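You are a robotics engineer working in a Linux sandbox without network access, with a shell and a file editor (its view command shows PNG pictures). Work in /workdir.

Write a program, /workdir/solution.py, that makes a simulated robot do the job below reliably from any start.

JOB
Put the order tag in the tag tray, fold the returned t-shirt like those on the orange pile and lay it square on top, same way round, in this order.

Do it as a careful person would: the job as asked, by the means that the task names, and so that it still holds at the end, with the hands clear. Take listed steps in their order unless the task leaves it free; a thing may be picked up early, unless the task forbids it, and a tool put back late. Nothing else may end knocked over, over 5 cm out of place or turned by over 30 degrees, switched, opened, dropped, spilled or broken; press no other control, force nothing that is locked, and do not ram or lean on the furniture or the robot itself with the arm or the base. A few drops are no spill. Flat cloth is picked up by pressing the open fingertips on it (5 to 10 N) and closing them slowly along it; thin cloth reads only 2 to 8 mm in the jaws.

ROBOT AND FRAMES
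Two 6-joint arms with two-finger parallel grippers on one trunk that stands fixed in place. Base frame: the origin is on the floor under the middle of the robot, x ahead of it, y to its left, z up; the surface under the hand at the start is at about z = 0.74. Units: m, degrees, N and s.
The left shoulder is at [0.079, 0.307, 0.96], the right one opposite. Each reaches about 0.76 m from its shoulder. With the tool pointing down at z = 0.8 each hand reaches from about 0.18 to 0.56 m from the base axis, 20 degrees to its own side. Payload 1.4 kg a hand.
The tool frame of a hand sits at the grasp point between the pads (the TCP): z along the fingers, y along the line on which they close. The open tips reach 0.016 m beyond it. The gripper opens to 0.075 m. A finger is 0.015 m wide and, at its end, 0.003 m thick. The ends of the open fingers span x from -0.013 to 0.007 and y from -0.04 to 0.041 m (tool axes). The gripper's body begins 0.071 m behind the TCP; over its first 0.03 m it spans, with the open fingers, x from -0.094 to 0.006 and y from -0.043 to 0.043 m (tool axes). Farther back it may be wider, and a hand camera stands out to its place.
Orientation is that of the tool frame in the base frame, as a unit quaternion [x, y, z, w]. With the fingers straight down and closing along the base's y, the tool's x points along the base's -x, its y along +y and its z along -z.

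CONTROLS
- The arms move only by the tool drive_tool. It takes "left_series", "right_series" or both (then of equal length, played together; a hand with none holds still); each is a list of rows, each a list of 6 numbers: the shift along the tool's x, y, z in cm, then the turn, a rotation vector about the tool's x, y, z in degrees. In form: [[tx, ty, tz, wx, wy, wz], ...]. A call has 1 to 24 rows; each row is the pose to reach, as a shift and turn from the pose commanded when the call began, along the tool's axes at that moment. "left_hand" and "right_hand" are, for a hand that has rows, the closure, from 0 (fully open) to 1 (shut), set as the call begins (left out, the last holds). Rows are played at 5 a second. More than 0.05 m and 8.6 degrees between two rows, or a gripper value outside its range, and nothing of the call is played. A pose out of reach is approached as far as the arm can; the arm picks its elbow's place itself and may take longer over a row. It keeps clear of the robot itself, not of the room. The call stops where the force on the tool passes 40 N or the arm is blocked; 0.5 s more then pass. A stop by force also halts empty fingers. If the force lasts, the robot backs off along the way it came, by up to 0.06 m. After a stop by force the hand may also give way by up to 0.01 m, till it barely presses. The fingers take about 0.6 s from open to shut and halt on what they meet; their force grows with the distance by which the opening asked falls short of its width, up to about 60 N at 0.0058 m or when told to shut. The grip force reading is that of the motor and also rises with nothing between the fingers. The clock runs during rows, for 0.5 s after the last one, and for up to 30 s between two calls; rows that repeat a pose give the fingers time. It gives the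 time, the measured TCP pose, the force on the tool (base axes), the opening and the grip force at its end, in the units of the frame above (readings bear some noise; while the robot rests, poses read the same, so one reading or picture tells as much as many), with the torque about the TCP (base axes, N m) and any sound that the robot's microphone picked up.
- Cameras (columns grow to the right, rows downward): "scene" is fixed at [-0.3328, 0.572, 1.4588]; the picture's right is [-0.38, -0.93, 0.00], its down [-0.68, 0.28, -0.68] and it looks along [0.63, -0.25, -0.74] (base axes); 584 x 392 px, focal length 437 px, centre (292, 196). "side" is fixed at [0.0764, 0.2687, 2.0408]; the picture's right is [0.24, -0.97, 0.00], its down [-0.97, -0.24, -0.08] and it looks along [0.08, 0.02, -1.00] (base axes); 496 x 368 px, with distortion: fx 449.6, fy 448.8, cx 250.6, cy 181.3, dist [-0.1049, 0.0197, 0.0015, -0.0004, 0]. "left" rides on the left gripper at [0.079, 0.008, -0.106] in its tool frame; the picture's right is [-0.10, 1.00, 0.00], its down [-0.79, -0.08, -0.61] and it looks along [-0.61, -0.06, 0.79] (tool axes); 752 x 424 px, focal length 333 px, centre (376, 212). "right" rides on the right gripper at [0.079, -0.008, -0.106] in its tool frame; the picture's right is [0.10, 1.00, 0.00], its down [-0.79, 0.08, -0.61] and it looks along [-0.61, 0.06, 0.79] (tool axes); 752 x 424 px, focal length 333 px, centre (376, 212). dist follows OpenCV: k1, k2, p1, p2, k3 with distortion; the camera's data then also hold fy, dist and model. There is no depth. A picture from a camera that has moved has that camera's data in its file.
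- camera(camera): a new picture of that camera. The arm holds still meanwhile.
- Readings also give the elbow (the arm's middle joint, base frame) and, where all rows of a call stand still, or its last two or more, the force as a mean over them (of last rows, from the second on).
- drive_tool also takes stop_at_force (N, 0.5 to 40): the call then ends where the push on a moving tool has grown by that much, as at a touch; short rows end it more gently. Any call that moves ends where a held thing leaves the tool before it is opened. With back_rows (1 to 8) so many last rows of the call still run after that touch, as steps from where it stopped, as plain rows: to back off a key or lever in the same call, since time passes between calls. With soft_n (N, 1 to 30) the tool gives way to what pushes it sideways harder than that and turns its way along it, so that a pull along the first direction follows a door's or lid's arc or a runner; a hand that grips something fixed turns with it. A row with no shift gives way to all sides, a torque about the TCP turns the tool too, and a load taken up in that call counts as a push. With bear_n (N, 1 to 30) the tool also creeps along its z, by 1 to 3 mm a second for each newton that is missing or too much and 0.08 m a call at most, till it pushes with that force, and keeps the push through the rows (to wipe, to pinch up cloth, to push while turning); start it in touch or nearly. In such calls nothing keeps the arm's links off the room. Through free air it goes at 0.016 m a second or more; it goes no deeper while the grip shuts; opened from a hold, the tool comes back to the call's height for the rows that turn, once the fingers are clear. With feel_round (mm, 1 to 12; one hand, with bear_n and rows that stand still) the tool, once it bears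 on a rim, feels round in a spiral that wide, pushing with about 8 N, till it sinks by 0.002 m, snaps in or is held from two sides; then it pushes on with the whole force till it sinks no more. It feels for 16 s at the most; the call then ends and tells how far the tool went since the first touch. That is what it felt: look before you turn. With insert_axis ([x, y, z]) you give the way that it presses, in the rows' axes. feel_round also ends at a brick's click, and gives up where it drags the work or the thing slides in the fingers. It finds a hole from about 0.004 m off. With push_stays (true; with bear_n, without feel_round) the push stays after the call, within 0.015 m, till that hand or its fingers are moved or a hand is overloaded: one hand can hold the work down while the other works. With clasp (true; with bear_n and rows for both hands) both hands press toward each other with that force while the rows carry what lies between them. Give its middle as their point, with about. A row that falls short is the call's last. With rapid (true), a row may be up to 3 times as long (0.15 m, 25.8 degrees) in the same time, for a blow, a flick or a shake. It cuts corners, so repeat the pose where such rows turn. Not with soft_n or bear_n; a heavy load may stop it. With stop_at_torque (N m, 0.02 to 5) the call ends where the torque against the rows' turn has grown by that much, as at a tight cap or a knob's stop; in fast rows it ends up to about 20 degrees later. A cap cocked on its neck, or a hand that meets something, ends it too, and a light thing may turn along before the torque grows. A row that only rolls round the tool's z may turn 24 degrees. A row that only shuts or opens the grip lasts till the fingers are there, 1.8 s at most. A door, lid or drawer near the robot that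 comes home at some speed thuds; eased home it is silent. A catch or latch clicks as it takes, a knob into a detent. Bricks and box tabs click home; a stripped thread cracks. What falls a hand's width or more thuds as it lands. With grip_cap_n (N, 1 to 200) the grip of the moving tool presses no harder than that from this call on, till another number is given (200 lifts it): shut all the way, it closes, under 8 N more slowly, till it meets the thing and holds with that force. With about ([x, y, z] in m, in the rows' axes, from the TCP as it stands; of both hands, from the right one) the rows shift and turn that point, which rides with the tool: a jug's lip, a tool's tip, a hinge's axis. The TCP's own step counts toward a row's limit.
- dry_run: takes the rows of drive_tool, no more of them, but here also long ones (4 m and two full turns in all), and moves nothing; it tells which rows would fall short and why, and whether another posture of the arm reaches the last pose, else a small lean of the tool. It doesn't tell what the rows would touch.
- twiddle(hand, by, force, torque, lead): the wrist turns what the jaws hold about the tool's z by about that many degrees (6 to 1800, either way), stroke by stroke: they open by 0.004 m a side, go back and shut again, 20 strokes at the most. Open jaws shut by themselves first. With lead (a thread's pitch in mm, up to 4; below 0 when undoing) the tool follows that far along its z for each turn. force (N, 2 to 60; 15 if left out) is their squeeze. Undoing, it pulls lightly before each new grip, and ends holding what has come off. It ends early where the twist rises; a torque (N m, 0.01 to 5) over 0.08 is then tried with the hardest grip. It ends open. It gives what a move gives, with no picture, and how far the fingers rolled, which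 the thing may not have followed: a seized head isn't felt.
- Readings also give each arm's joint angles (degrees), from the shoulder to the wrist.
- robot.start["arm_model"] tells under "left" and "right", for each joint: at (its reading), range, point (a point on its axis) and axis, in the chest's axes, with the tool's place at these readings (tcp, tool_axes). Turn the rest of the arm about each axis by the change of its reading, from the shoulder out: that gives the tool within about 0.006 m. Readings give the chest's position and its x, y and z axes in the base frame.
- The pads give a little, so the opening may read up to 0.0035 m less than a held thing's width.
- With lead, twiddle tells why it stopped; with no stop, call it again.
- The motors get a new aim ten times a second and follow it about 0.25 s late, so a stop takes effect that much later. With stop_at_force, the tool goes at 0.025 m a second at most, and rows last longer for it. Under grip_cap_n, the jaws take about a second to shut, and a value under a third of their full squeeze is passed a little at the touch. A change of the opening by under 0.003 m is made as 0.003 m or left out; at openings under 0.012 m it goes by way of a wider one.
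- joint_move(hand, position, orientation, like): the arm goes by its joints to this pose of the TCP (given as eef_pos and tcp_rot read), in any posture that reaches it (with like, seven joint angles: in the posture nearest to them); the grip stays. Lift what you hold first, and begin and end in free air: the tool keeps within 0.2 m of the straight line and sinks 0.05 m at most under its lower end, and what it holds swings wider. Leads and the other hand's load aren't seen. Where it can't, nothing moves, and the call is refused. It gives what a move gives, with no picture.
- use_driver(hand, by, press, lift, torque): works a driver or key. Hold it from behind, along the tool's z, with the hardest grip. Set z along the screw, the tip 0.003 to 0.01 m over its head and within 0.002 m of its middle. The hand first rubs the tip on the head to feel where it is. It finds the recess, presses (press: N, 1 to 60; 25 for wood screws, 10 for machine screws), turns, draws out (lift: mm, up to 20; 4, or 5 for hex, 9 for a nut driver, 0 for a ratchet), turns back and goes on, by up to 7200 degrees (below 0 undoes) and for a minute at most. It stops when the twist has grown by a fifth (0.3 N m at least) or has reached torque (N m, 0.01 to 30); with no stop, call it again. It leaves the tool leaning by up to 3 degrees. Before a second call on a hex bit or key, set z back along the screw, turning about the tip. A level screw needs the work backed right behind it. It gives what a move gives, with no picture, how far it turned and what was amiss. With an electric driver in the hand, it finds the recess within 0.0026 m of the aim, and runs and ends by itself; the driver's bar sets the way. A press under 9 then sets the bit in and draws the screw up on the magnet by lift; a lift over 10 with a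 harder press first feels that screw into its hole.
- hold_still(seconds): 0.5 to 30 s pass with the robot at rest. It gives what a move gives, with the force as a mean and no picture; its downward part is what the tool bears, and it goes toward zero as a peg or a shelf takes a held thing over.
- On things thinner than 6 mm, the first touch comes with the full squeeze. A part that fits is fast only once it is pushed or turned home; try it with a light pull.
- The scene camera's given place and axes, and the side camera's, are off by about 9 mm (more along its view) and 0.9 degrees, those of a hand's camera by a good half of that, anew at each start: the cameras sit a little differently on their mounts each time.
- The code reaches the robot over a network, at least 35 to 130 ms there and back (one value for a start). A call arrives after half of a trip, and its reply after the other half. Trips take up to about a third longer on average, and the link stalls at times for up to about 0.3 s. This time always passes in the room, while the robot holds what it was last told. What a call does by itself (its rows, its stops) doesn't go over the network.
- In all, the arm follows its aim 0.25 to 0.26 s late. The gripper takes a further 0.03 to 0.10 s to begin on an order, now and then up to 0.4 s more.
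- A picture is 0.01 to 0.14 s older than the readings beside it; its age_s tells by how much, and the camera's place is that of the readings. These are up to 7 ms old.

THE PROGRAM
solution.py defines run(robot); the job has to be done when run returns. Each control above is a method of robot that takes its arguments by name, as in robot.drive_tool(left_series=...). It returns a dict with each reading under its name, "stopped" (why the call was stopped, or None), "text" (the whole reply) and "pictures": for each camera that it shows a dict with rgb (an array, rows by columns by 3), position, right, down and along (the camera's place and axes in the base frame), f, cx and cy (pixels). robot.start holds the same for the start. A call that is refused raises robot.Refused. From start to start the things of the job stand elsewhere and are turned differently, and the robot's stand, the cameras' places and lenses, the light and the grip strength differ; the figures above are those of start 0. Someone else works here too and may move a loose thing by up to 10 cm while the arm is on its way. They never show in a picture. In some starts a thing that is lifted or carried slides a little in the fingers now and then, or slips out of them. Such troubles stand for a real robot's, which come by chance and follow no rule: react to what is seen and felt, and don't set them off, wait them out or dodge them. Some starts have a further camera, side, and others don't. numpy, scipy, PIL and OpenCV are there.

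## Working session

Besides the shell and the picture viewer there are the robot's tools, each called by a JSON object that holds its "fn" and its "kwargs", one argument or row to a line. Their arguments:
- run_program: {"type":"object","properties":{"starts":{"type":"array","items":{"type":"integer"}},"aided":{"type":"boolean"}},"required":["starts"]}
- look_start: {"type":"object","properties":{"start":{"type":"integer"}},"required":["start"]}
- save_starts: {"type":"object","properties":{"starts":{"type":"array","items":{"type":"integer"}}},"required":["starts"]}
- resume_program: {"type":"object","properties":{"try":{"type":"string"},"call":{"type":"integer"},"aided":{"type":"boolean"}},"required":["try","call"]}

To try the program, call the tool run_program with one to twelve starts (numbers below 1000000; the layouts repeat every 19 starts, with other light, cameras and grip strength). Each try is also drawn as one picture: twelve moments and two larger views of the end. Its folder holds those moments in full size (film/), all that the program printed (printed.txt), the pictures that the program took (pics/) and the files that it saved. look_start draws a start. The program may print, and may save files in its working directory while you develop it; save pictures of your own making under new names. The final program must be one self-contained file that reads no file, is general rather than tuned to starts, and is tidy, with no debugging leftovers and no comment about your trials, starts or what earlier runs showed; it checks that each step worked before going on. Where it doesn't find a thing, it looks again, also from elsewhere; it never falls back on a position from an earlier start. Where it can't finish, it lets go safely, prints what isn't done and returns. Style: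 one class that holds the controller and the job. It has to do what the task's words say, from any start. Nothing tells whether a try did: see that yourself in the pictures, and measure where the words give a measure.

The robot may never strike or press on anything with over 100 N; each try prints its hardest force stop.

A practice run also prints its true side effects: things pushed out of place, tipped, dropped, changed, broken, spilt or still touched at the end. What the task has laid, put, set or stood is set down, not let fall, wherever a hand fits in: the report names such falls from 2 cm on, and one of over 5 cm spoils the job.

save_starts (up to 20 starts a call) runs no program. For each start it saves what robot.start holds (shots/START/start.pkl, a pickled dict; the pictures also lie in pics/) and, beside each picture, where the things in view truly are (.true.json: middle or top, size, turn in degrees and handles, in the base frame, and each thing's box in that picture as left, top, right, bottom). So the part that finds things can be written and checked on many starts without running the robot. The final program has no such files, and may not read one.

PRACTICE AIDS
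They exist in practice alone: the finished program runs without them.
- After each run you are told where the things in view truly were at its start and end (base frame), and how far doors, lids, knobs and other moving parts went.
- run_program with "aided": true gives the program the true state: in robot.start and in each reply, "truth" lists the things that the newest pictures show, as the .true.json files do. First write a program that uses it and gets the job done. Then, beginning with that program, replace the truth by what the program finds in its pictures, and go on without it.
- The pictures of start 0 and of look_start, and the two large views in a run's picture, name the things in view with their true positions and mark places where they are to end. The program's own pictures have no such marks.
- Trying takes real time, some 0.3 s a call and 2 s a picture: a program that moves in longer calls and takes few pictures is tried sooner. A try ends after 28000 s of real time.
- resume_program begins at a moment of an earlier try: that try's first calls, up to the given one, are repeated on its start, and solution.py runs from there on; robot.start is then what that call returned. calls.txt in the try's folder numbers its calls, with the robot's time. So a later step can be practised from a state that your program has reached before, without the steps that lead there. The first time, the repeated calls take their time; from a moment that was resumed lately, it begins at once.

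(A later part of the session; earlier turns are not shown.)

```bash
cd /workdir && wc -l src/*.py && cat src/a_motion.py
```

```text
  359 src/a_motion.py
  296 src/b_seeing.py
  114 src/c_tag.py
  398 src/d_cloth.py
  106 src/e_fold.py
  206 src/f_pile.py
    1 src/s14.py
    6 src/x1.py
   28 src/x2.py
   16 src/x3.py
   29 src/x4.py
   22 src/x5.py
   20 src/x6.py
    6 src/x7.py
   17 src/x8.py
   49 src/z_dev.py
 1673 total
"""Put the order tag in its tray, then spread, fold and pile the returned t-shirt."""
import functools
import itertools

import cv2
import numpy as np
from scipy.spatial.transform import Rotation

# The robot: lengths in m, angles in degrees.
HANDS = ('left', 'right')
BASE = {'left': np.array([0.06, 0.3, 0.96]), 'right': np.array([0.06, -0.3, 0.96])}
TOOL_DOWN = np.diag([-1.0, 1.0, -1.0])
UP = np.array([0.0, 0.0, 1.0])
WRIST = np.array([-0.044, 0.0, -0.1663])
JOINT_LOW = np.array([-134.0, -84.0, 38.0, -84.0, -84.0, -113.0])
JOINT_HIGH = np.array([134.0, 114.0, 170.0, 84.0, 84.0, 113.0])
FINGER_TIP = 0.015
FULL_OPENING = 0.075
# Balls (x, y, z, radius in the tool frame) round the gripper's rail, camera and wrist.
TOOL_BALLS = np.array([[-0.044, 0.0, -0.105, 0.045], [-0.044, 0.065, -0.1, 0.032], [-0.044, -0.065, -0.1, 0.032],
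                       [0.079, 0.0, -0.106, 0.027], [-0.044, 0.0, -0.166, 0.05]])
# Corners of the shut fingers' end, and of the fingers where they are widest, in the tool frame.
FINGER_END = np.array([[x, y, 0.016] for x in (-0.013, 0.007) for y in (-0.003, 0.003)])
FINGER_BODY = np.array([[x, y, -0.055] for x in (-0.08, 0.007) for y in (-0.034, 0.034)])
# Boxes are (x, y, turn, length, width, bottom, top).
MOUNTING_PLATE = (0.052, 0.0, 0.0, 0.225, 0.83, 0.84, 0.9)
MAST = (-0.05, 0.0, 0.0, 0.22, 0.14, 0.0, 2.0)

# The things of the job: length, width, height.
TABLE_Z = 0.74
SIZES = {'tray': (0.15, 0.14, 0.035), 'tag': (0.062, 0.04, 0.018), 'pile': (0.212, 0.182, 0.058)}
CORNER_RADIUS = {'tray': 0.01, 'tag': 0.002, 'pile': 0.02}
PILE_FOOT = np.array([0.229, 0.189])
PILE_GYRATION = 0.075  # how far from its middle the table's friction acts on it
PILE_SUN = (-0.052, 0.0)  # the print on the top shirt; the collar is towards x

# Half the outline of the spread t-shirt: along it from the hem, and across it from its middle line.
HALF_SHIRT = np.array([[0.0, 0.157], [0.25, 0.157], [0.248, 0.2], [0.338, 0.234], [0.385, 0.125], [0.432, 0.052]])
SHIRT = np.vstack([HALF_SHIRT, [[0.423, 0.0]], HALF_SHIRT[::-1] * [1, -1]])
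SHIRT_LENGTH = 0.432
FOLD_AT = 0.0915  # from the middle line to the folded sides
COLLAR_END = np.array([[0.405, FOLD_AT], [0.432, 0.052], [0.423, 0.0], [0.432, -0.052], [0.405, -FOLD_AT]])
STRIP = np.vstack([[0.0, FOLD_AT], COLLAR_END, [0.0, -FOLD_AT]])
PACKET = np.vstack([[0.212, FOLD_AT], COLLAR_END, [0.212, -FOLD_AT]])

CELL = 0.0025
PINCH_REACH = 0.63
HIGH_REACH = 0.7
HANG_HEIGHT = 0.53
MOST_LAYS = 16
MOST_PUSHES = 24
PUSH_FRICTION = 0.35
PUSH_COST = 0.005  # what a push has to gain to be worth it

# What a pixel shows.
OTHER, TABLE, TRAY, CLOTH, TAG, PRINT = range(6)
COLOUR = {'tray': TRAY, 'tag': TAG, 'pile': CLOTH}


class ShirtFolder:
    """Two-armed controller and the job that it does."""

    def __init__(self, robot):
        self.robot = robot
        self.reading = robot.start
        self.command = {hand: self.read_pose(hand) for hand in HANDS}
        self.holding = dict.fromkeys(HANDS, False)
        self.fixed_cameras = [name for name in robot.start['pictures'] if name not in HANDS]
        # Per camera: its turn and shift on the mount, then the offsets of its arm's joints.
        self.errors = {name: np.zeros(12) for name in (*HANDS, *self.fixed_cameras)}
        self.places = {}
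        self.table = None
        self.chance = np.random.default_rng(0)

    # ------------------------------------------------------------------ geometry

    @staticmethod
    def turn(axis, angle):
        """Rotation matrix about the x, y or z axis (0, 1 or 2)."""
        cos, sin = np.cos(np.radians(angle)), np.sin(np.radians(angle))
        i, j = (axis + 1) % 3, (axis + 2) % 3
        matrix = np.eye(3)
        matrix[i, i], matrix[i, j], matrix[j, i], matrix[j, j] = cos, -sin, sin, cos
        return matrix

    @staticmethod
    def direction(angle):
        return np.array([np.cos(np.radians(angle)), np.sin(np.radians(angle))])

    @staticmethod
    def bearing(vector):
        return np.degrees(np.arctan2(vector[1], vector[0]))

    @staticmethod
    def wrap(angle, period=360):
        return (angle + period / 2) % period - period / 2

    @staticmethod
    def point(xy, height):
        """The point at a height above the table."""
        return np.array([xy[0], xy[1], TABLE_Z + height])

    @staticmethod
    def between(first, second, share):
        """The pose a share of the way from one pose to another."""
        turn = Rotation.from_matrix(first[1].T @ second[1]).as_rotvec()
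        return first[0] + share * (second[0] - first[0]), first[1] @ Rotation.from_rotvec(share * turn).as_matrix()

    @staticmethod
    def angle_between(first, second):
        return np.degrees(np.arccos(np.clip((np.trace(first.T @ second) - 1) / 2, -1, 1)))

    def to_base(self, place, local):
        """Points of the frame at place (x, y, turn), in the base frame."""
        return np.asarray(local) @ self.turn(2, place[2])[:2, :2].T + np.asarray(place[:2])

    def to_local(self, place, points):
        return (np.asarray(points)[..., :2] - np.asarray(place[:2])) @ self.turn(2, place[2])[:2, :2]

    def outside(self, box, points):
        """How far points lie outside a box's footprint; negative within it."""
        excess = np.abs(self.to_local(box, points)) - np.array(box[3:5]) / 2
        return np.linalg.norm(np.maximum(excess, 0), axis=-1) + np.minimum(excess.max(axis=-1), 0)

    def box_of(self, thing):
        length, width, height = SIZES[thing]
        return (*self.places[thing], length, width, TABLE_Z, TABLE_Z + height)

    def obstacles(self):
        return [self.box_of(thing) for thing in ('tray', 'pile') if thing in self.places]

    # ---------------------------------------------------------------- kinematics

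    def attitude(self, heading, tilt=0.0):
        """Fingers down, tilted towards a heading and closing level, across it."""
        return self.turn(2, heading) @ self.turn(1, -tilt) @ TOOL_DOWN

    def azimuth(self, hand, position):
        return self.bearing(np.asarray(position[:2]) - BASE[hand][:2])

    @staticmethod
    def radius(hand, positions):
        return np.linalg.norm(np.asarray(positions)[..., :2] - BASE[hand][:2], axis=-1)

    def joints_for(self, hand, position, axes):
        """The six joint angles of a pose, or None beyond the arm's length."""
        wrist = position + axes @ WRIST - BASE[hand]
        swing = self.bearing(wrist)
        local = self.turn(2, -swing) @ axes @ TOOL_DOWN
        pitch = np.arctan2(local[0, 2], local[2, 2])
        out = np.hypot(wrist[0], wrist[1]) - 0.02 + 0.074 * np.sin(pitch)
        up = wrist[2] + 0.074 * np.cos(pitch)
        upper, fore = 0.264, np.hypot(0.245, 0.06)
        cosine = (out ** 2 + up ** 2 - upper ** 2 - fore ** 2) / (2 * upper * fore)
        if abs(cosine) > 1:
            return None
        bend = np.arccos(cosine)
        shoulder = np.arctan2(out, up) - np.arctan2(fore * np.sin(bend), upper + fore * cosine)
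        elbow = bend + np.arctan2(0.06, 0.245)
        return np.array([swing, *np.degrees([shoulder, elbow, pitch + np.pi - shoulder - elbow,
                                             -np.arcsin(np.clip(local[1, 2], -1, 1)),
                                             np.arctan2(local[1, 0], local[1, 1])])])

    def chain(self, hand, joints):
        """Elbow, end of the forearm and tool pose at these joint angles."""
        axes = self.turn(2, joints[0])
        shoulder = BASE[hand] + 0.02 * axes[:, 0]
        axes = axes @ self.turn(1, joints[1])
        elbow = shoulder + 0.264 * axes[:, 2]
        axes = axes @ self.turn(1, joints[2] - 90)
        forearm = elbow + axes @ [0.245, 0.0, 0.06]
        axes = axes @ self.turn(1, joints[3] - 90)
        wrist = forearm - 0.074 * axes[:, 2]
        axes = axes @ self.turn(0, joints[4]) @ self.turn(2, joints[5]) @ TOOL_DOWN
        return elbow, forearm, (wrist - axes @ WRIST, axes)

    def offset(self, hand, pose, sign):
        """A pose as read turned into the true one (sign 1), or back (sign -1)."""
        joints = self.joints_for(hand, *pose)
        return pose if joints is None else self.chain(hand, joints + sign * self.errors[hand][6:])[2]

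    def read_pose(self, hand):
        return (np.array(self.reading[hand + '_eef_pos'], float),
                Rotation.from_quat(self.reading[hand + '_tcp_rot']).as_matrix())

    def actual(self, hand):
        return self.offset(hand, self.read_pose(hand), 1)

    def aimed(self, hand):
        return self.offset(hand, self.command[hand], 1)

    def within_joints(self, hand, position, axes):
        joints = self.joints_for(hand, position, axes)
        return joints is not None and (joints > JOINT_LOW).all() and (joints < JOINT_HIGH).all()

    def reaches(self, hand, position, axes):
        """Whether the arm can take a pose with its gripper's body clear of the room."""
        if not self.within_joints(hand, position, axes):
            return False
        centres, radii = position + TOOL_BALLS[:, :3] @ axes.T, TOOL_BALLS[:, 3]
        if (centres[:, 2] - radii).min() < TABLE_Z + 0.008:
            return False
        for box in [MOUNTING_PLATE, MAST] + self.obstacles():
            rise = np.maximum(0, np.maximum(centres[:, 2] - box[6], box[5] - centres[:, 2]))
            if (rise < radii + 0.005).any() and (
                    np.hypot(np.maximum(self.outside(box, centres), 0), rise) < radii + 0.005).any():
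                return False
        return True

    def lean(self, hand, position, axes):
        """The pose with these axes leaned in the arm's plane as little as it needs, or None."""
        position = np.asarray(position, float)
        plane = self.turn(2, self.azimuth(hand, position))
        for angle in itertools.chain([0], *((step, -step) for step in range(2, 42, 2)), range(42, 126, 2)):
            leaned = plane @ self.turn(1, -angle) @ plane.T @ axes
            if self.reaches(hand, position, leaned):
                return position, leaned
        return None

    def stance(self, hand, position, roll=0.0, tilt=0.0):
        """The most upright pose at a position, rolled away from the arm's plane, or None."""
        return self.lean(hand, position,
                         self.attitude(self.azimuth(hand, position), tilt) @ self.turn(2, -roll))

    def level_stance(self, hand, position, headings, most_tilt=38):
        """The first pose with level fingertips, at one of the headings, that also has room above."""
        for heading in headings:
            for tilt in sorted(range(-38, most_tilt + 1, 2), key=abs):
                axes = self.attitude(heading, tilt)
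                if all(self.reaches(hand, position + rise * UP, axes) for rise in (-0.004, 0.04)):
                    return position, axes
        return None

    def balls(self, hand, pose):
        elbow, forearm, _ = self.chain(hand, self.joints_for(hand, *pose))
        arm = [[*(elbow + share * (forearm - elbow)), 0.055] for share in (0, 0.33, 0.66)] + [[*forearm, 0.075]]
        tool = np.c_[pose[0] + TOOL_BALLS[:, :3] @ pose[1].T, TOOL_BALLS[:, 3]]
        return np.vstack([arm, tool, [*(pose[0] - 0.03 * pose[1][:, 2]), 0.035]])

    def arms_gap(self, poses):
        """The room between the two arms at these poses."""
        left, right = (self.balls(hand, poses[hand]) for hand in HANDS)
        return (np.linalg.norm(left[:, None, :3] - right[:, :3], axis=2) - left[:, None, 3] - right[:, 3]).min()

    # -------------------------------------------------------------------- motion

    def call(self, control, **arguments):
        reply = getattr(self.robot, control)(**arguments)
        if 'left_eef_pos' in reply:
            self.reading = reply
        return reply

    def rows_through(self, ways, speed):
        """Poses, a fifth of a second apart, that lead the hands through their waypoints together."""
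        now = {hand: self.aimed(hand) for hand in ways}
        rows = {hand: [now[hand]] for hand in ways}
        stride, swing = speed / 5, 8.2 * max(1.0, speed / 0.24)

        def steps(first, second, slack):
            return int(np.ceil(max(1e-6, *(max(np.linalg.norm(second[hand][0] - first[hand][0]) / (slack * stride),
                                               self.angle_between(first[hand][1], second[hand][1]) / swing)
                                           for hand in ways))))

        for waypoints in zip(*ways.values()):
            if any(pose is None for pose in waypoints):
                raise RuntimeError('a place is out of reach')
            goal = dict(zip(ways, waypoints))
            count = steps(now, goal, 1.0)
            for step in range(1, count + 1):
                last = {hand: rows[hand][-1] for hand in ways}
                poses = {hand: self.between(now[hand], goal[hand], step / count) for hand in ways}
                if step < count:
                    poses = {hand: self.lean(hand, *pose) or pose for hand, pose in poses.items()}
                parts = steps(last, poses, 1.001)
                for hand in ways:
                    rows[hand] += [self.between(last[hand], poses[hand], (part + 1) / parts) for part in range(parts)]
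            now = goal
        return {hand: poses[1:] for hand, poses in rows.items()}

    def move(self, ways, speed=0.235, opening=None, **options):
        """Lead hands through waypoints; whether they got to the end."""
        rows = self.rows_through(ways, speed)
        if speed > 0.24:
            options['rapid'] = True
        for start in range(0, len(next(iter(rows.values()))), 24):
            arguments = dict(options)
            for hand, poses in rows.items():
                position, axes = self.command[hand]
                poses = [self.offset(hand, pose, -1) for pose in poses[start:start + 24]]
                arguments[hand + '_series'] = [
                    [*(100 * axes.T @ (spot - position)).tolist(),
                     *Rotation.from_matrix(axes.T @ turned).as_rotvec(degrees=True).tolist()] for spot, turned in poses]
                if opening is not None:
                    arguments[hand + '_hand'] = 1 - opening / FULL_OPENING
                self.command[hand] = poses[-1]
            stopped = self.call('drive_tool', **arguments)['stopped']
            if not all([self.keep_track(hand, stopped, options) for hand in rows]):
                return False
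        return True

    def keep_track(self, hand, stopped, options):
        """Square the remembered command with the readings; False if the call fell short."""
        command, read = self.command[hand], self.read_pose(hand)
        if 'bear_n' in options and not stopped:
            way = command[1][:, 2]
            self.command[hand] = command[0] + way * (way @ (read[0] - command[0]) + 0.005), command[1]
        elif stopped or np.linalg.norm(command[0] - read[0]) > 0.035 or self.angle_between(command[1], read[1]) > 10:
            self.command[hand] = read
            return False
        elif not self.holding[hand] and read[0][2] > TABLE_Z + 0.05:
            self.command[hand] = self.between(command, read, 0.2)
        return True

    def set_jaws(self, hands, opening, **options):
        return self.move({hand: [self.aimed(hand)] for hand in hands}, opening=opening, **options)

    def way_over(self, hand, goal, height):
        """Waypoints to a pose: up to a height, round the shoulder and down."""
        start = self.aimed(hand)
        ends = [self.lean(hand, np.array([*pose[0][:2], max(pose[0][2], TABLE_Z + height)]), pose[1]) or pose
                for pose in (start, goal)]
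        first, last = (self.joints_for(hand, *pose) for pose in ends)
        way = [ends[0]]
        for share in (0.25, 0.5, 0.75) if first is not None and last is not None else ():
            position, axes = self.chain(hand, first + share * (last - first))[2]
            position[2] = max(position[2], TABLE_Z + height)
            way.append(self.lean(hand, position, axes) or (position, axes))
        return [pose for pose, before in zip(way + [ends[1], goal], [start] + way + [ends[1]])
                if pose is goal or np.linalg.norm(pose[0] - before[0]) > 0.002
                or self.angle_between(pose[1], before[1]) > 1]

    def travel(self, hand, goal, height=0.13, opening=None, speed=0.4):
        """Take an empty hand to a pose, moving the other one aside if it is in the way."""
        if goal is None:
            raise RuntimeError('a place is out of reach')
        other = self.other(hand)
        for _ in range(2):
            way = self.way_over(hand, goal, height)
            if not self.holding[other] and min(
                    self.arms_gap({hand: pose, other: self.aimed(other)}) for pose in way) < 0.04:
                self.move({other: self.way_over(other, self.rest_pose(other), 0.2)}, speed)
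            if self.move({hand: way}, speed, opening):
                return
        raise RuntimeError('an arm is held up on its way')

    @staticmethod
    def other(hand):
        return HANDS[hand == 'left']

    def raised(self, hand, azimuth, radius, height, roll=0.0, tilt=0.0):
        """A pose in the air, given round the shoulder."""
        return self.stance(hand, self.point(BASE[hand][:2] + radius * self.direction(azimuth), height), roll, tilt)

    def rest_pose(self, hand):
        return self.raised(hand, 45 if hand == 'left' else -45, 0.24, 0.3)

    def rest(self, hands=HANDS):
        for hand in hands:
            self.travel(hand, self.rest_pose(hand), 0.2)
```

```bash
cd /workdir && cat src/b_seeing.py src/c_tag.py
```

```text
    # -------------------------------------------------------------------- seeing

    @staticmethod
    def classify(rgb):
        """What each pixel shows, going by its hue against the table's, and its redness."""
        image = cv2.GaussianBlur(rgb.astype(np.float32), (0, 0), 1.0) + 4
        red, blue = np.log(image[..., 0] / image[..., 1]), np.log(image[..., 2] / image[..., 1])
        teal = (red < -0.14) & (np.abs(blue) < 0.15) & (image[..., 1] > 50)
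        table_red, table_blue, table_green = (
            [np.median(channel[teal]) for channel in (red, blue, image[..., 1])] if teal.sum() > 500
            else (-0.23, -0.02, 110))
        red, blue = red - table_red - 0.23, blue - table_blue - 0.02
        labels = np.full(red.shape, OTHER, np.uint8)
        labels[(red < -0.125) & (np.abs(blue) < 0.2) & (image[..., 1] > 30)] = TABLE
        labels[(blue > 0.15) & (red < 0)] = TRAY
        labels[(red > 0.09) & (blue < -0.1)] = CLOTH
        bright = image[..., 1] > 1.08 * table_green
        labels[(red > 0) & (red < 0.24) & (blue < -0.1) & bright] = PRINT
        labels[(blue < -0.33) & (red > -0.15) & (red < 0.16) & (image[..., 1] > 0.85 * table_green)] = TAG
        return labels, red

    def shoot(self, camera):
        """A new picture with what is needed to place its camera."""
        picture = self.call('camera', camera=camera)['pictures'][camera]
        labels, red = self.classify(picture['rgb'])
        return {'camera': camera, 'labels': labels, 'red': red, 'rgb': picture['rgb'],
                'focal': np.array([picture['f'], picture.get('fy') or picture['f']]),
                'centre': np.array([picture['cx'], picture['cy']]), 'dist': picture.get('dist'),
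                'position': np.array(picture['position']),
                'axes': np.array([picture['right'], picture['down'], picture['along']]),
                'tool': self.read_pose(camera) if camera in HANDS else None}

    def eye(self, view, errors=None):
        """The true position and axes of a picture's camera."""
        errors = self.errors[view['camera']] if errors is None else errors
        turn = Rotation.from_rotvec(errors[:3], degrees=True).as_matrix()
        if view['tool'] is None:
            return view['position'] + errors[3:6], view['axes'] @ turn.T
        read, read_axes = view['tool']
        position, axes = self.chain(view['camera'], self.joints_for(view['camera'], read, read_axes) + errors[6:])[2]
        return (position + axes @ (read_axes.T @ (view['position'] - read) + errors[3:6]),
                view['axes'] @ (axes @ turn @ read_axes.T).T)

    def pixels_of(self, view, points):
        """Where points appear in a picture; far outside it if they lie behind the camera."""
        position, axes = self.eye(view)
        local = (np.asarray(points) - position) @ axes.T
        flat = local[..., :2] / np.maximum(local[..., 2:], 1e-3)
        if view['dist'] is not None:
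            k1, k2, p1, p2, k3 = view['dist']
            x, y = flat[..., 0], flat[..., 1]
            square = np.minimum(x * x + y * y, 1.5)
            gain = 1 + square * (k1 + square * (k2 + square * k3))
            flat = np.stack([x * gain + 2 * p1 * x * y + p2 * (square + 2 * x * x),
                             y * gain + p1 * (square + 2 * y * y) + 2 * p2 * x * y], -1)
        return np.clip(flat * view['focal'] + view['centre'], -5000, 5000)

    @staticmethod
    def rays_of(view, pixels):
        """Pixels as undistorted rays in the camera's axes."""
        flat = (np.asarray(pixels, float).reshape(-1, 2) - view['centre']) / view['focal']
        if view['dist'] is not None and len(flat):
            flat = cv2.undistortPoints(flat[:, None], np.eye(3), np.array(view['dist'], float))[:, 0]
        return np.c_[flat, np.ones(len(flat))]

    def on_plane(self, view, rays, height):
        """Where rays meet the level plane at a height above the table."""
        position, axes = self.eye(view)
        rays = rays @ axes
        return position[:2] + rays[:, :2] * (TABLE_Z + height - position[2]) / np.minimum(rays[:, 2:], -0.02)

    def sample(self, view, image, grid, height, border=0):
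        """An image of a view, read at a grid of places in a level plane."""
        pixels = self.pixels_of(view, np.dstack([grid, np.full(grid.shape[:2], TABLE_Z + height)])).astype(np.float32)
        mode = cv2.INTER_NEAREST if image.dtype == np.uint8 else cv2.INTER_LINEAR
        return cv2.remap(image, pixels, None, mode, borderValue=border)

    @staticmethod
    def grid(low, high, step):
        return np.dstack(np.meshgrid(np.arange(low[0], high[0], step), np.arange(low[1], high[1], step), indexing='ij'))

    @staticmethod
    def morph(mask, operation, size):
        kernel = cv2.getStructuringElement(cv2.MORPH_ELLIPSE, (size, size))
        return cv2.morphologyEx(mask.astype(np.uint8), operation, kernel) > 0

    @staticmethod
    def outlines(mask):
        contours = cv2.findContours(mask.astype(np.uint8), cv2.RETR_EXTERNAL, cv2.CHAIN_APPROX_NONE)[0]
        return [contour[:, 0] for contour in contours]

    @staticmethod
    def thinned(points, count):
        return points[::max(1, int(np.ceil(len(points) / count)))]

    def solid(self, thing, place):
        """Points round the foot and the top of a thing that stands at a place."""
        (length, width, height), radius = SIZES[thing], CORNER_RADIUS[thing]
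        rim = self.direction(np.arange(15, 360, 30)).T
        rim = self.to_base(place, np.sign(rim) * (np.array([length, width]) / 2 - radius) + 1.035 * radius * rim)
        return np.vstack([np.c_[rim, np.full(len(rim), TABLE_Z + rise)] for rise in (0, height)])

    def blobs(self, view, thing):
        """Patches of a thing's colour on the table: their middles, areas and edges against the table."""
        labels = view['labels']
        mask = (labels == CLOTH) | (labels == PRINT) if thing == 'pile' else labels == COLOUR[thing]
        backdrop = (labels == TABLE) | ((labels == TRAY) & (thing == 'tag'))
        backdrop = self.morph(self.morph(backdrop, cv2.MORPH_OPEN, 3), cv2.MORPH_DILATE, 9)
        backdrop[:3], backdrop[-3:], backdrop[:, :3], backdrop[:, -3:] = False, False, False, False
        found = []
        for outline in self.outlines(self.morph(mask, cv2.MORPH_CLOSE, 5)):
            edge = outline[backdrop[outline[:, 1], outline[:, 0]]]
            if len(edge) < max(15, 0.25 * len(outline)):
                continue
            plan = self.on_plane(view, self.rays_of(view, outline), SIZES[thing][2] / 2)
            middle = (plan.min(axis=0) + plan.max(axis=0)) / 2
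            area = cv2.contourArea(cv2.convexHull(plan.astype(np.float32))) / np.prod(SIZES[thing][:2])
            if self.outside(self.table, middle) < 0.02 and 0.25 < area < 4:
                found.append({'middle': middle, 'whole': len(edge) / len(outline), 'plan': plan,
                              'rays': self.rays_of(view, self.thinned(edge, 50)),
                              'sun': self.sun_in(view, outline, SIZES[thing][2]) if thing == 'pile' else None})
        return found

    def sun_in(self, view, outline, height):
        """The ray to the print's disc, if it shows whole within an outline."""
        for patch in self.outlines(self.morph(view['labels'] == PRINT, cv2.MORPH_OPEN, 3)):
            if len(patch) < 12 or cv2.pointPolygonTest(outline, patch.mean(axis=0), False) < 0:
                continue
            rays = self.rays_of(view, patch)
            plan = self.on_plane(view, rays, height).astype(np.float32)
            area, radius = cv2.contourArea(plan), cv2.minEnclosingCircle(plan * 1000)[1] / 1000
            if 0.02 < radius < 0.034 and area > 0.66 * np.pi * radius ** 2:
                return rays.mean(axis=0)
        return None

    def shape_misfit(self, view, eye, thing, place, blob):
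        """How many pixels a patch's edge, and the print in it, lie from where a thing at a place has them."""
        local = (self.solid(thing, place) - eye[0]) @ eye[1].T
        flat = local[:, :2] / np.maximum(local[:, 2:], 0.02)
        hull = flat[cv2.convexHull(flat.astype(np.float32), returnPoints=False)[:, 0]]
        normals = (np.roll(hull, -1, axis=0) - hull) @ [[0, -1], [1, 0]]
        normals /= np.linalg.norm(normals, axis=1, keepdims=True) + 1e-12
        misses = (blob['rays'][:, :2] @ normals.T - (hull * normals).sum(axis=1)).max(axis=1) * view['focal'][0] + 0.5
        if blob['sun'] is None:
            return misses
        sun = eye[1] @ (self.point(self.to_base(place, PILE_SUN), SIZES[thing][2]) - eye[0])
        return np.r_[misses, np.tile((blob['sun'][:2] - sun[:2] / max(sun[2], 0.02)) * view['focal'], 20)]

    def table_rim(self, view):
        """Rays along the borders of the table's colour that no thing of the job makes."""
        labels = view['labels']
        keep = ~self.morph(self.morph((labels == TRAY) | (labels == TAG) | (view['red'] > 0.3), cv2.MORPH_OPEN, 3),
                           cv2.MORPH_DILATE, 15)
        keep[:4], keep[-4:], keep[:, :4], keep[:, -4:] = False, False, False, False
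        rim = [outline for outline in self.outlines(self.morph(labels == TABLE, cv2.MORPH_OPEN, 5)) if len(outline) > 150]
        rim = np.vstack(rim + [np.zeros((0, 2), int)])
        rays = self.rays_of(view, rim[keep[rim[:, 1], rim[:, 0]]])
        return self.thinned(rays[np.abs(self.rim_misfit(view, self.eye(view), self.table, rays)) < 30], 150)

    def rim_misfit(self, view, eye, table, rays):
        """How many pixels the rays pass from the nearest edge of the table."""
        corners = self.to_base(table, np.array([[1, 1], [1, -1], [-1, -1], [-1, 1]]) * np.array(table[3:5]) / 2)
        corners = (np.c_[corners, np.full(4, TABLE_Z)] - eye[0]) @ eye[1].T
        lines = np.cross(corners, np.roll(corners, -1, axis=0))
        misses = rays @ (lines / np.linalg.norm(lines[:, :2], axis=1, keepdims=True)).T * view['focal'][0] + 0.5
        return misses[np.arange(len(rays)), np.abs(misses).argmin(axis=1)]

    @staticmethod
    def adjust(start, spread, terms, scales):
        """Robust least squares. Terms are (indices, function of those values, weight); spread is the prior's."""
        values = np.array(start, float)
        for scale in scales:
            normal, slope = np.diag(spread ** -2.0), (values - start) / spread ** 2
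            for indices, misfit, weight in terms:
                residual = misfit(values[indices])
                nudges = np.diag(1e-3 * spread[indices])
                jacobian = np.stack([(misfit(values[indices] + nudge) - residual) / nudge.sum() for nudge in nudges], 1)
                jacobian[np.abs(jacobian * spread[indices]).max(axis=1) > 1000] = 0
                weights = weight / (1 + (residual / scale) ** 2) ** 2
                normal[np.ix_(indices, indices)] += jacobian.T @ (weights[:, None] * jacobian)
                slope[indices] += jacobian.T @ (weights * residual)
            values -= np.linalg.solve(normal, slope)
        return values

    def find_table(self, views):
        """The rectangle that holds the most of the table's colour and the least else."""
        grid = self.grid((-0.6, -1.3), (1.4, 1.3), 0.01)
        seen = np.array([self.sample(view, view['labels'], grid, 0, 255) for view in views])
        score = np.clip((seen == TABLE).sum(axis=0) - 0.6 * (seen == OTHER).sum(axis=0), -1, 1)
        points, score = grid[score != 0], score[score != 0]
        best = (0, None)
        for turn in np.arange(-45.0, 45.0):
            cells = np.round(self.to_local((0, 0, turn), points) * 100).astype(int) + 200
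            limits = np.array([[0, 400], [0, 400]])
            for axis in (0, 1, 0, 1):
                within = (cells[:, 1 - axis] >= limits[1 - axis, 0]) & (cells[:, 1 - axis] <= limits[1 - axis, 1])
                gains = score[within] if limits.max() < 400 else np.maximum(score[within], 0) - 0.1
                total = np.cumsum(np.bincount(cells[within, axis], gains, 400))
                end = (total - np.minimum.accumulate(total)).argmax()
                limits[axis] = end - total[end::-1].argmin() + 1, end
            gain = total[end] - total[:end + 1].min()
            if gain > best[0]:
                best = gain, (*self.to_base((0, 0, turn), limits.mean(axis=1) / 100 - 2), turn,
                              *(np.diff(limits)[:, 0] + 1) / 100)
        if best[0] < 1000:
            raise RuntimeError('the table is not to be seen')
        self.table = np.array(best[1])

    def sightings(self, views, thing, near, within=0.09):
        """For each view that shows it, the patch of a thing that is near a place."""
        found = []
        for view in views:
            blobs = [blob for blob in self.blobs(view, thing) if np.linalg.norm(blob['middle'] - near[:2]) < within]
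            if blobs:
                found.append((view, max(blobs, key=lambda blob: len(blob['plan']))))
        return found

    def locate(self, views, thing, tolerance=1.5):
        """Find a thing where its shape best explains the pictures; whether it was found."""
        middles = []
        for blob in sorted((blob for view in views for blob in self.blobs(view, thing)), key=lambda blob: -blob['whole']):
            if all(np.linalg.norm(blob['middle'] - middle) > 0.07 for middle in middles):
                middles.append(blob['middle'])
        best = (15, None)
        for middle in middles[:4]:
            terms = [(np.arange(3), lambda place, view=view, eye=self.eye(view), blob=blob:
                      self.shape_misfit(view, eye, thing, place, blob), 1.0)
                     for view, blob in self.sightings(views, thing, middle)]
            for turn in range(0, 360 if thing == 'pile' else 180, 45):
                place = self.adjust([*middle, turn], np.array([0.05, 0.05, 60]), terms,
                                    np.geomspace(40, 2 * tolerance, 9))
                support = sum((1 / (1 + (misfit(place) / tolerance) ** 2)).sum() for _, misfit, _ in terms)
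                if support > best[0]:
                    best = support, place
        if best[1] is not None:
            self.places[thing] = best[1]
        return best[1] is not None

    def calibrate(self, views):
        """Fit the joints' offsets, the cameras' mounts, the table and the things to all pictures at once."""
        names = [*self.errors, *self.places, 'table']
        blocks = [*(np.zeros(12) for _ in self.errors), *self.places.values(), self.table]
        spreads = ([[0.5] * 3 + [0.005] * 3 + [2.0] * 6 if name in HANDS else [0.9] * 3 + [0.01] * 3 + [1.0] * 6
                    for name in self.errors] + [[0.04, 0.04, 20]] * len(self.places) + [[0.04, 0.04, 4, 0.06, 0.06]])
        index = dict(zip(names, np.split(np.arange(sum(map(len, blocks))), np.cumsum([len(b) for b in blocks]))))
        terms = []
        for view in views:
            rays = self.table_rim(view)
            if len(rays):
                terms.append((np.r_[index[view['camera']], index['table']], lambda values, view=view, rays=rays:
                              self.rim_misfit(view, self.eye(view, values[:12]), values[12:], rays), 0.03))
        for thing, place in self.places.items():
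            for view, blob in self.sightings(views, thing, place):
                terms.append((np.r_[index[view['camera']], index[thing]],
                              lambda values, view=view, thing=thing, blob=blob: self.shape_misfit(
                                  view, self.eye(view, values[:12]), thing, values[12:], blob),
                              0.03 if thing == 'pile' else 0.08))
        values = self.adjust(np.concatenate(blocks), np.concatenate(spreads), terms, np.geomspace(40, 2.5, 14))
        self.errors = {name: values[index[name]] for name in self.errors}
        self.places = {thing: values[index[thing]] for thing in self.places}
        self.table = values[index['table']]

    def lookout(self, hand, target, swing=0.0, distance=0.3, height=0.3, roll=0.0):
        """A pose from which a hand's camera sees a place on the table past the fingers."""
        radius = np.clip(self.radius(hand, target) - distance, 0.17, 0.4)
        limits = (-62, 115) if hand == 'left' else (-115, 62)
        return self.raised(hand, np.clip(self.azimuth(hand, target) + swing, *limits), radius, height, roll)

    def peek(self, hand, pose):
        self.travel(hand, pose, 0.18, opening=0.0)
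        return self.shoot(hand)

    def survey(self):
        """Look all round, find the table, the tray, the tag and the pile, and calibrate on them."""
        self.move({hand: [self.rest_pose(hand)] for hand in HANDS}, opening=0.0)
        views = [self.shoot(camera) for camera in (*self.fixed_cameras, *HANDS)]
        for hand, side in zip(HANDS, (1, -1)):
            views += [self.peek(hand, self.raised(hand, side * azimuth, 0.2, 0.3)) for azimuth in (70, 5, -45)]
            self.rest([hand])
        self.find_table(views)
        for thing in SIZES:
            self.locate(views, thing, 8)
        for hand in HANDS:
            targets = sorted([place[:2] for place in self.places.values()] + [np.array(self.table[:2])],
                             key=lambda target: self.azimuth(hand, target))
            for target, roll in zip(targets, itertools.cycle((35, -35))):
                if self.radius(hand, target) < 0.85:
                    views.append(self.peek(hand, self.lookout(hand, target, -roll / 2, 0.08, 0.19, roll)))
                    views.append(self.peek(hand, self.lookout(hand, target, roll / 4, 0.25, 0.36, -roll / 2)))
            self.rest([hand])
        for tolerance in (8, 2):
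            for thing in SIZES:
                self.locate(views, thing, tolerance)
            self.calibrate(views)
        return views

    def nearer_hand(self, place):
        return min(HANDS, key=lambda hand: self.radius(hand, place[:2]))

    def look_for(self, thing):
        """Find a thing afresh: where it was last seen, else all round."""
        if thing in self.places:
            place = self.places[thing]
            hand = self.nearer_hand(place)
            views = [self.peek(hand, self.lookout(hand, place, swing, 0.14, 0.26, -2 * swing)) for swing in (-10, 10)]
            if self.locate(views, thing):
                return
        views = []
        for hand, side in zip(HANDS, (1, -1)):
            views += [self.peek(hand, self.raised(hand, side * azimuth, radius, 0.3))
                      for azimuth, radius in ((-50, 0.2), (-20, 0.33), (10, 0.2), (40, 0.33), (80, 0.2))]
            self.rest([hand])
        if not self.locate(views + [self.shoot(camera) for camera in self.fixed_cameras], thing):
            raise RuntimeError(f'the {thing} is not to be seen')

    # ------------------------------------------------------------------- the tag

    def grip_width(self, hand):
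        return self.reading[hand + '_grip_width']

    def correct(self, hand, pose):
        """A pose shifted to make up for how far the hand now trails its command."""
        miss = self.aimed(hand)[0] - self.actual(hand)[0]
        return pose[0] + np.clip(miss, -0.008, 0.008), pose[1]

    def tag_grasp(self, hands):
        """The hand and pose that take the tag most squarely, across its width if possible."""
        tag, options = self.places['tag'], []
        for hand, quarter in itertools.product(hands, range(4)):
            heading = tag[2] + 90 * quarter
            pose = self.level_stance(hand, self.point(tag, 0.02), [heading])
            if pose is None:
                continue
            fingers = tag[:2] + np.outer([-0.042, 0.042], self.direction(heading + 90))
            cramped = max(0, 0.012 - min(self.outside(box, fingers).min() for box in self.obstacles()))
            cost = (self.angle_between(pose[1], self.attitude(heading)) + 40 * (quarter % 2) + 5000 * cramped
                    + 0.1 * abs(self.wrap(heading - self.azimuth(hand, tag)))
                    + 500 * max(0, self.radius(hand, self.places['tray'][:2]) - 0.55))
            options.append((cost, hand, pose))
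        if not options:
            raise RuntimeError('the tag is out of reach')
        return min(options, key=lambda option: option[0])[1:]

    def pick_tag(self):
        """The hand that now holds the tag, or None."""
        hand = self.tag_grasp(HANDS)[0]
        for _ in range(4):
            before = self.places['tag']
            position, axes = self.tag_grasp([hand])[1]
            self.travel(hand, self.lean(hand, position + 0.06 * UP, axes), 0.1, FULL_OPENING, 0.235)
            if not self.locate([self.shoot(hand)], 'tag'):
                return None
            after = self.places['tag']
            if np.linalg.norm(after[:2] - before[:2]) < 0.012 and abs(self.wrap(after[2] - before[2], 180)) < 8:
                break
        position = self.point(self.places['tag'], 0.02)
        self.move({hand: [(position + 0.035 * UP, axes)]}, 0.1)
        if self.move({hand: [self.correct(hand, (position, axes))]}, 0.08):
            self.set_jaws([hand], 0.0, grip_cap_n=25)
        self.holding[hand] = 0.03 < self.grip_width(hand) < 0.068
        if self.holding[hand]:
            return hand
        self.set_jaws([hand], FULL_OPENING)
        return None

    def tray_stance(self, hand, grasp):
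        """A pose that sets the tag down in the tray, leaning as nearly as possible as in the grasp."""
        tray, options = self.places['tray'], []
        inward = -self.direction(self.azimuth(hand, tray))
        for shift, turn in itertools.product((0.0, 0.018), range(-90, 91, 15)):
            axes = self.turn(2, self.azimuth(hand, tray) + turn - self.bearing(grasp[:, 1]) + 90) @ grasp
            pose = self.lean(hand, self.point(tray[:2] + shift * inward, 0.026), axes)
            if pose is not None:
                lean = self.angle_between(axes, pose[1])
                options.append((lean + 100 * shift + 0.02 * abs(turn),
                                (pose[0] + 0.02 * np.sin(np.radians(lean)) * UP, pose[1])))
        if not options:
            raise RuntimeError('the tray is out of reach')
        return min(options, key=lambda option: option[0])[1]

    def carry_tag(self, hand):
        grasp, width = self.aimed(hand)[1], self.grip_width(hand)
        for _ in range(4):
            before = self.places['tray']
            position, axes = self.tray_stance(hand, grasp)
            above = self.lean(hand, self.point(position, 0.075), axes)
            if not self.move({hand: self.way_over(hand, above, 0.075)}, 0.15) or self.grip_width(hand) < 0.02:
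                break
            if not self.locate([self.shoot(camera) for camera in (hand, *self.fixed_cameras)], 'tray'):
                self.places['tray'] = before
            if np.linalg.norm(self.places['tray'][:2] - before[:2]) < 0.015:
                self.move({hand: [self.correct(hand, (position, axes))]}, 0.08)
                break
        self.holding[hand] = False
        self.set_jaws([hand], min(FULL_OPENING, width + 0.014))
        position, axes = self.aimed(hand)
        self.move({hand: [self.lean(hand, self.point(position, 0.1), axes)]}, 0.15)

    def put_tag_in_tray(self):
        for _ in range(6):
            self.look_for('tray')
            self.look_for('tag')
            if self.outside(self.box_of('tray'), self.places['tag']) < -0.02:
                return
            hand = self.pick_tag()
            if hand:
                self.carry_tag(hand)
                self.places['tag'] = self.places['tray']
        raise RuntimeError('the tag is not in the tray')
```

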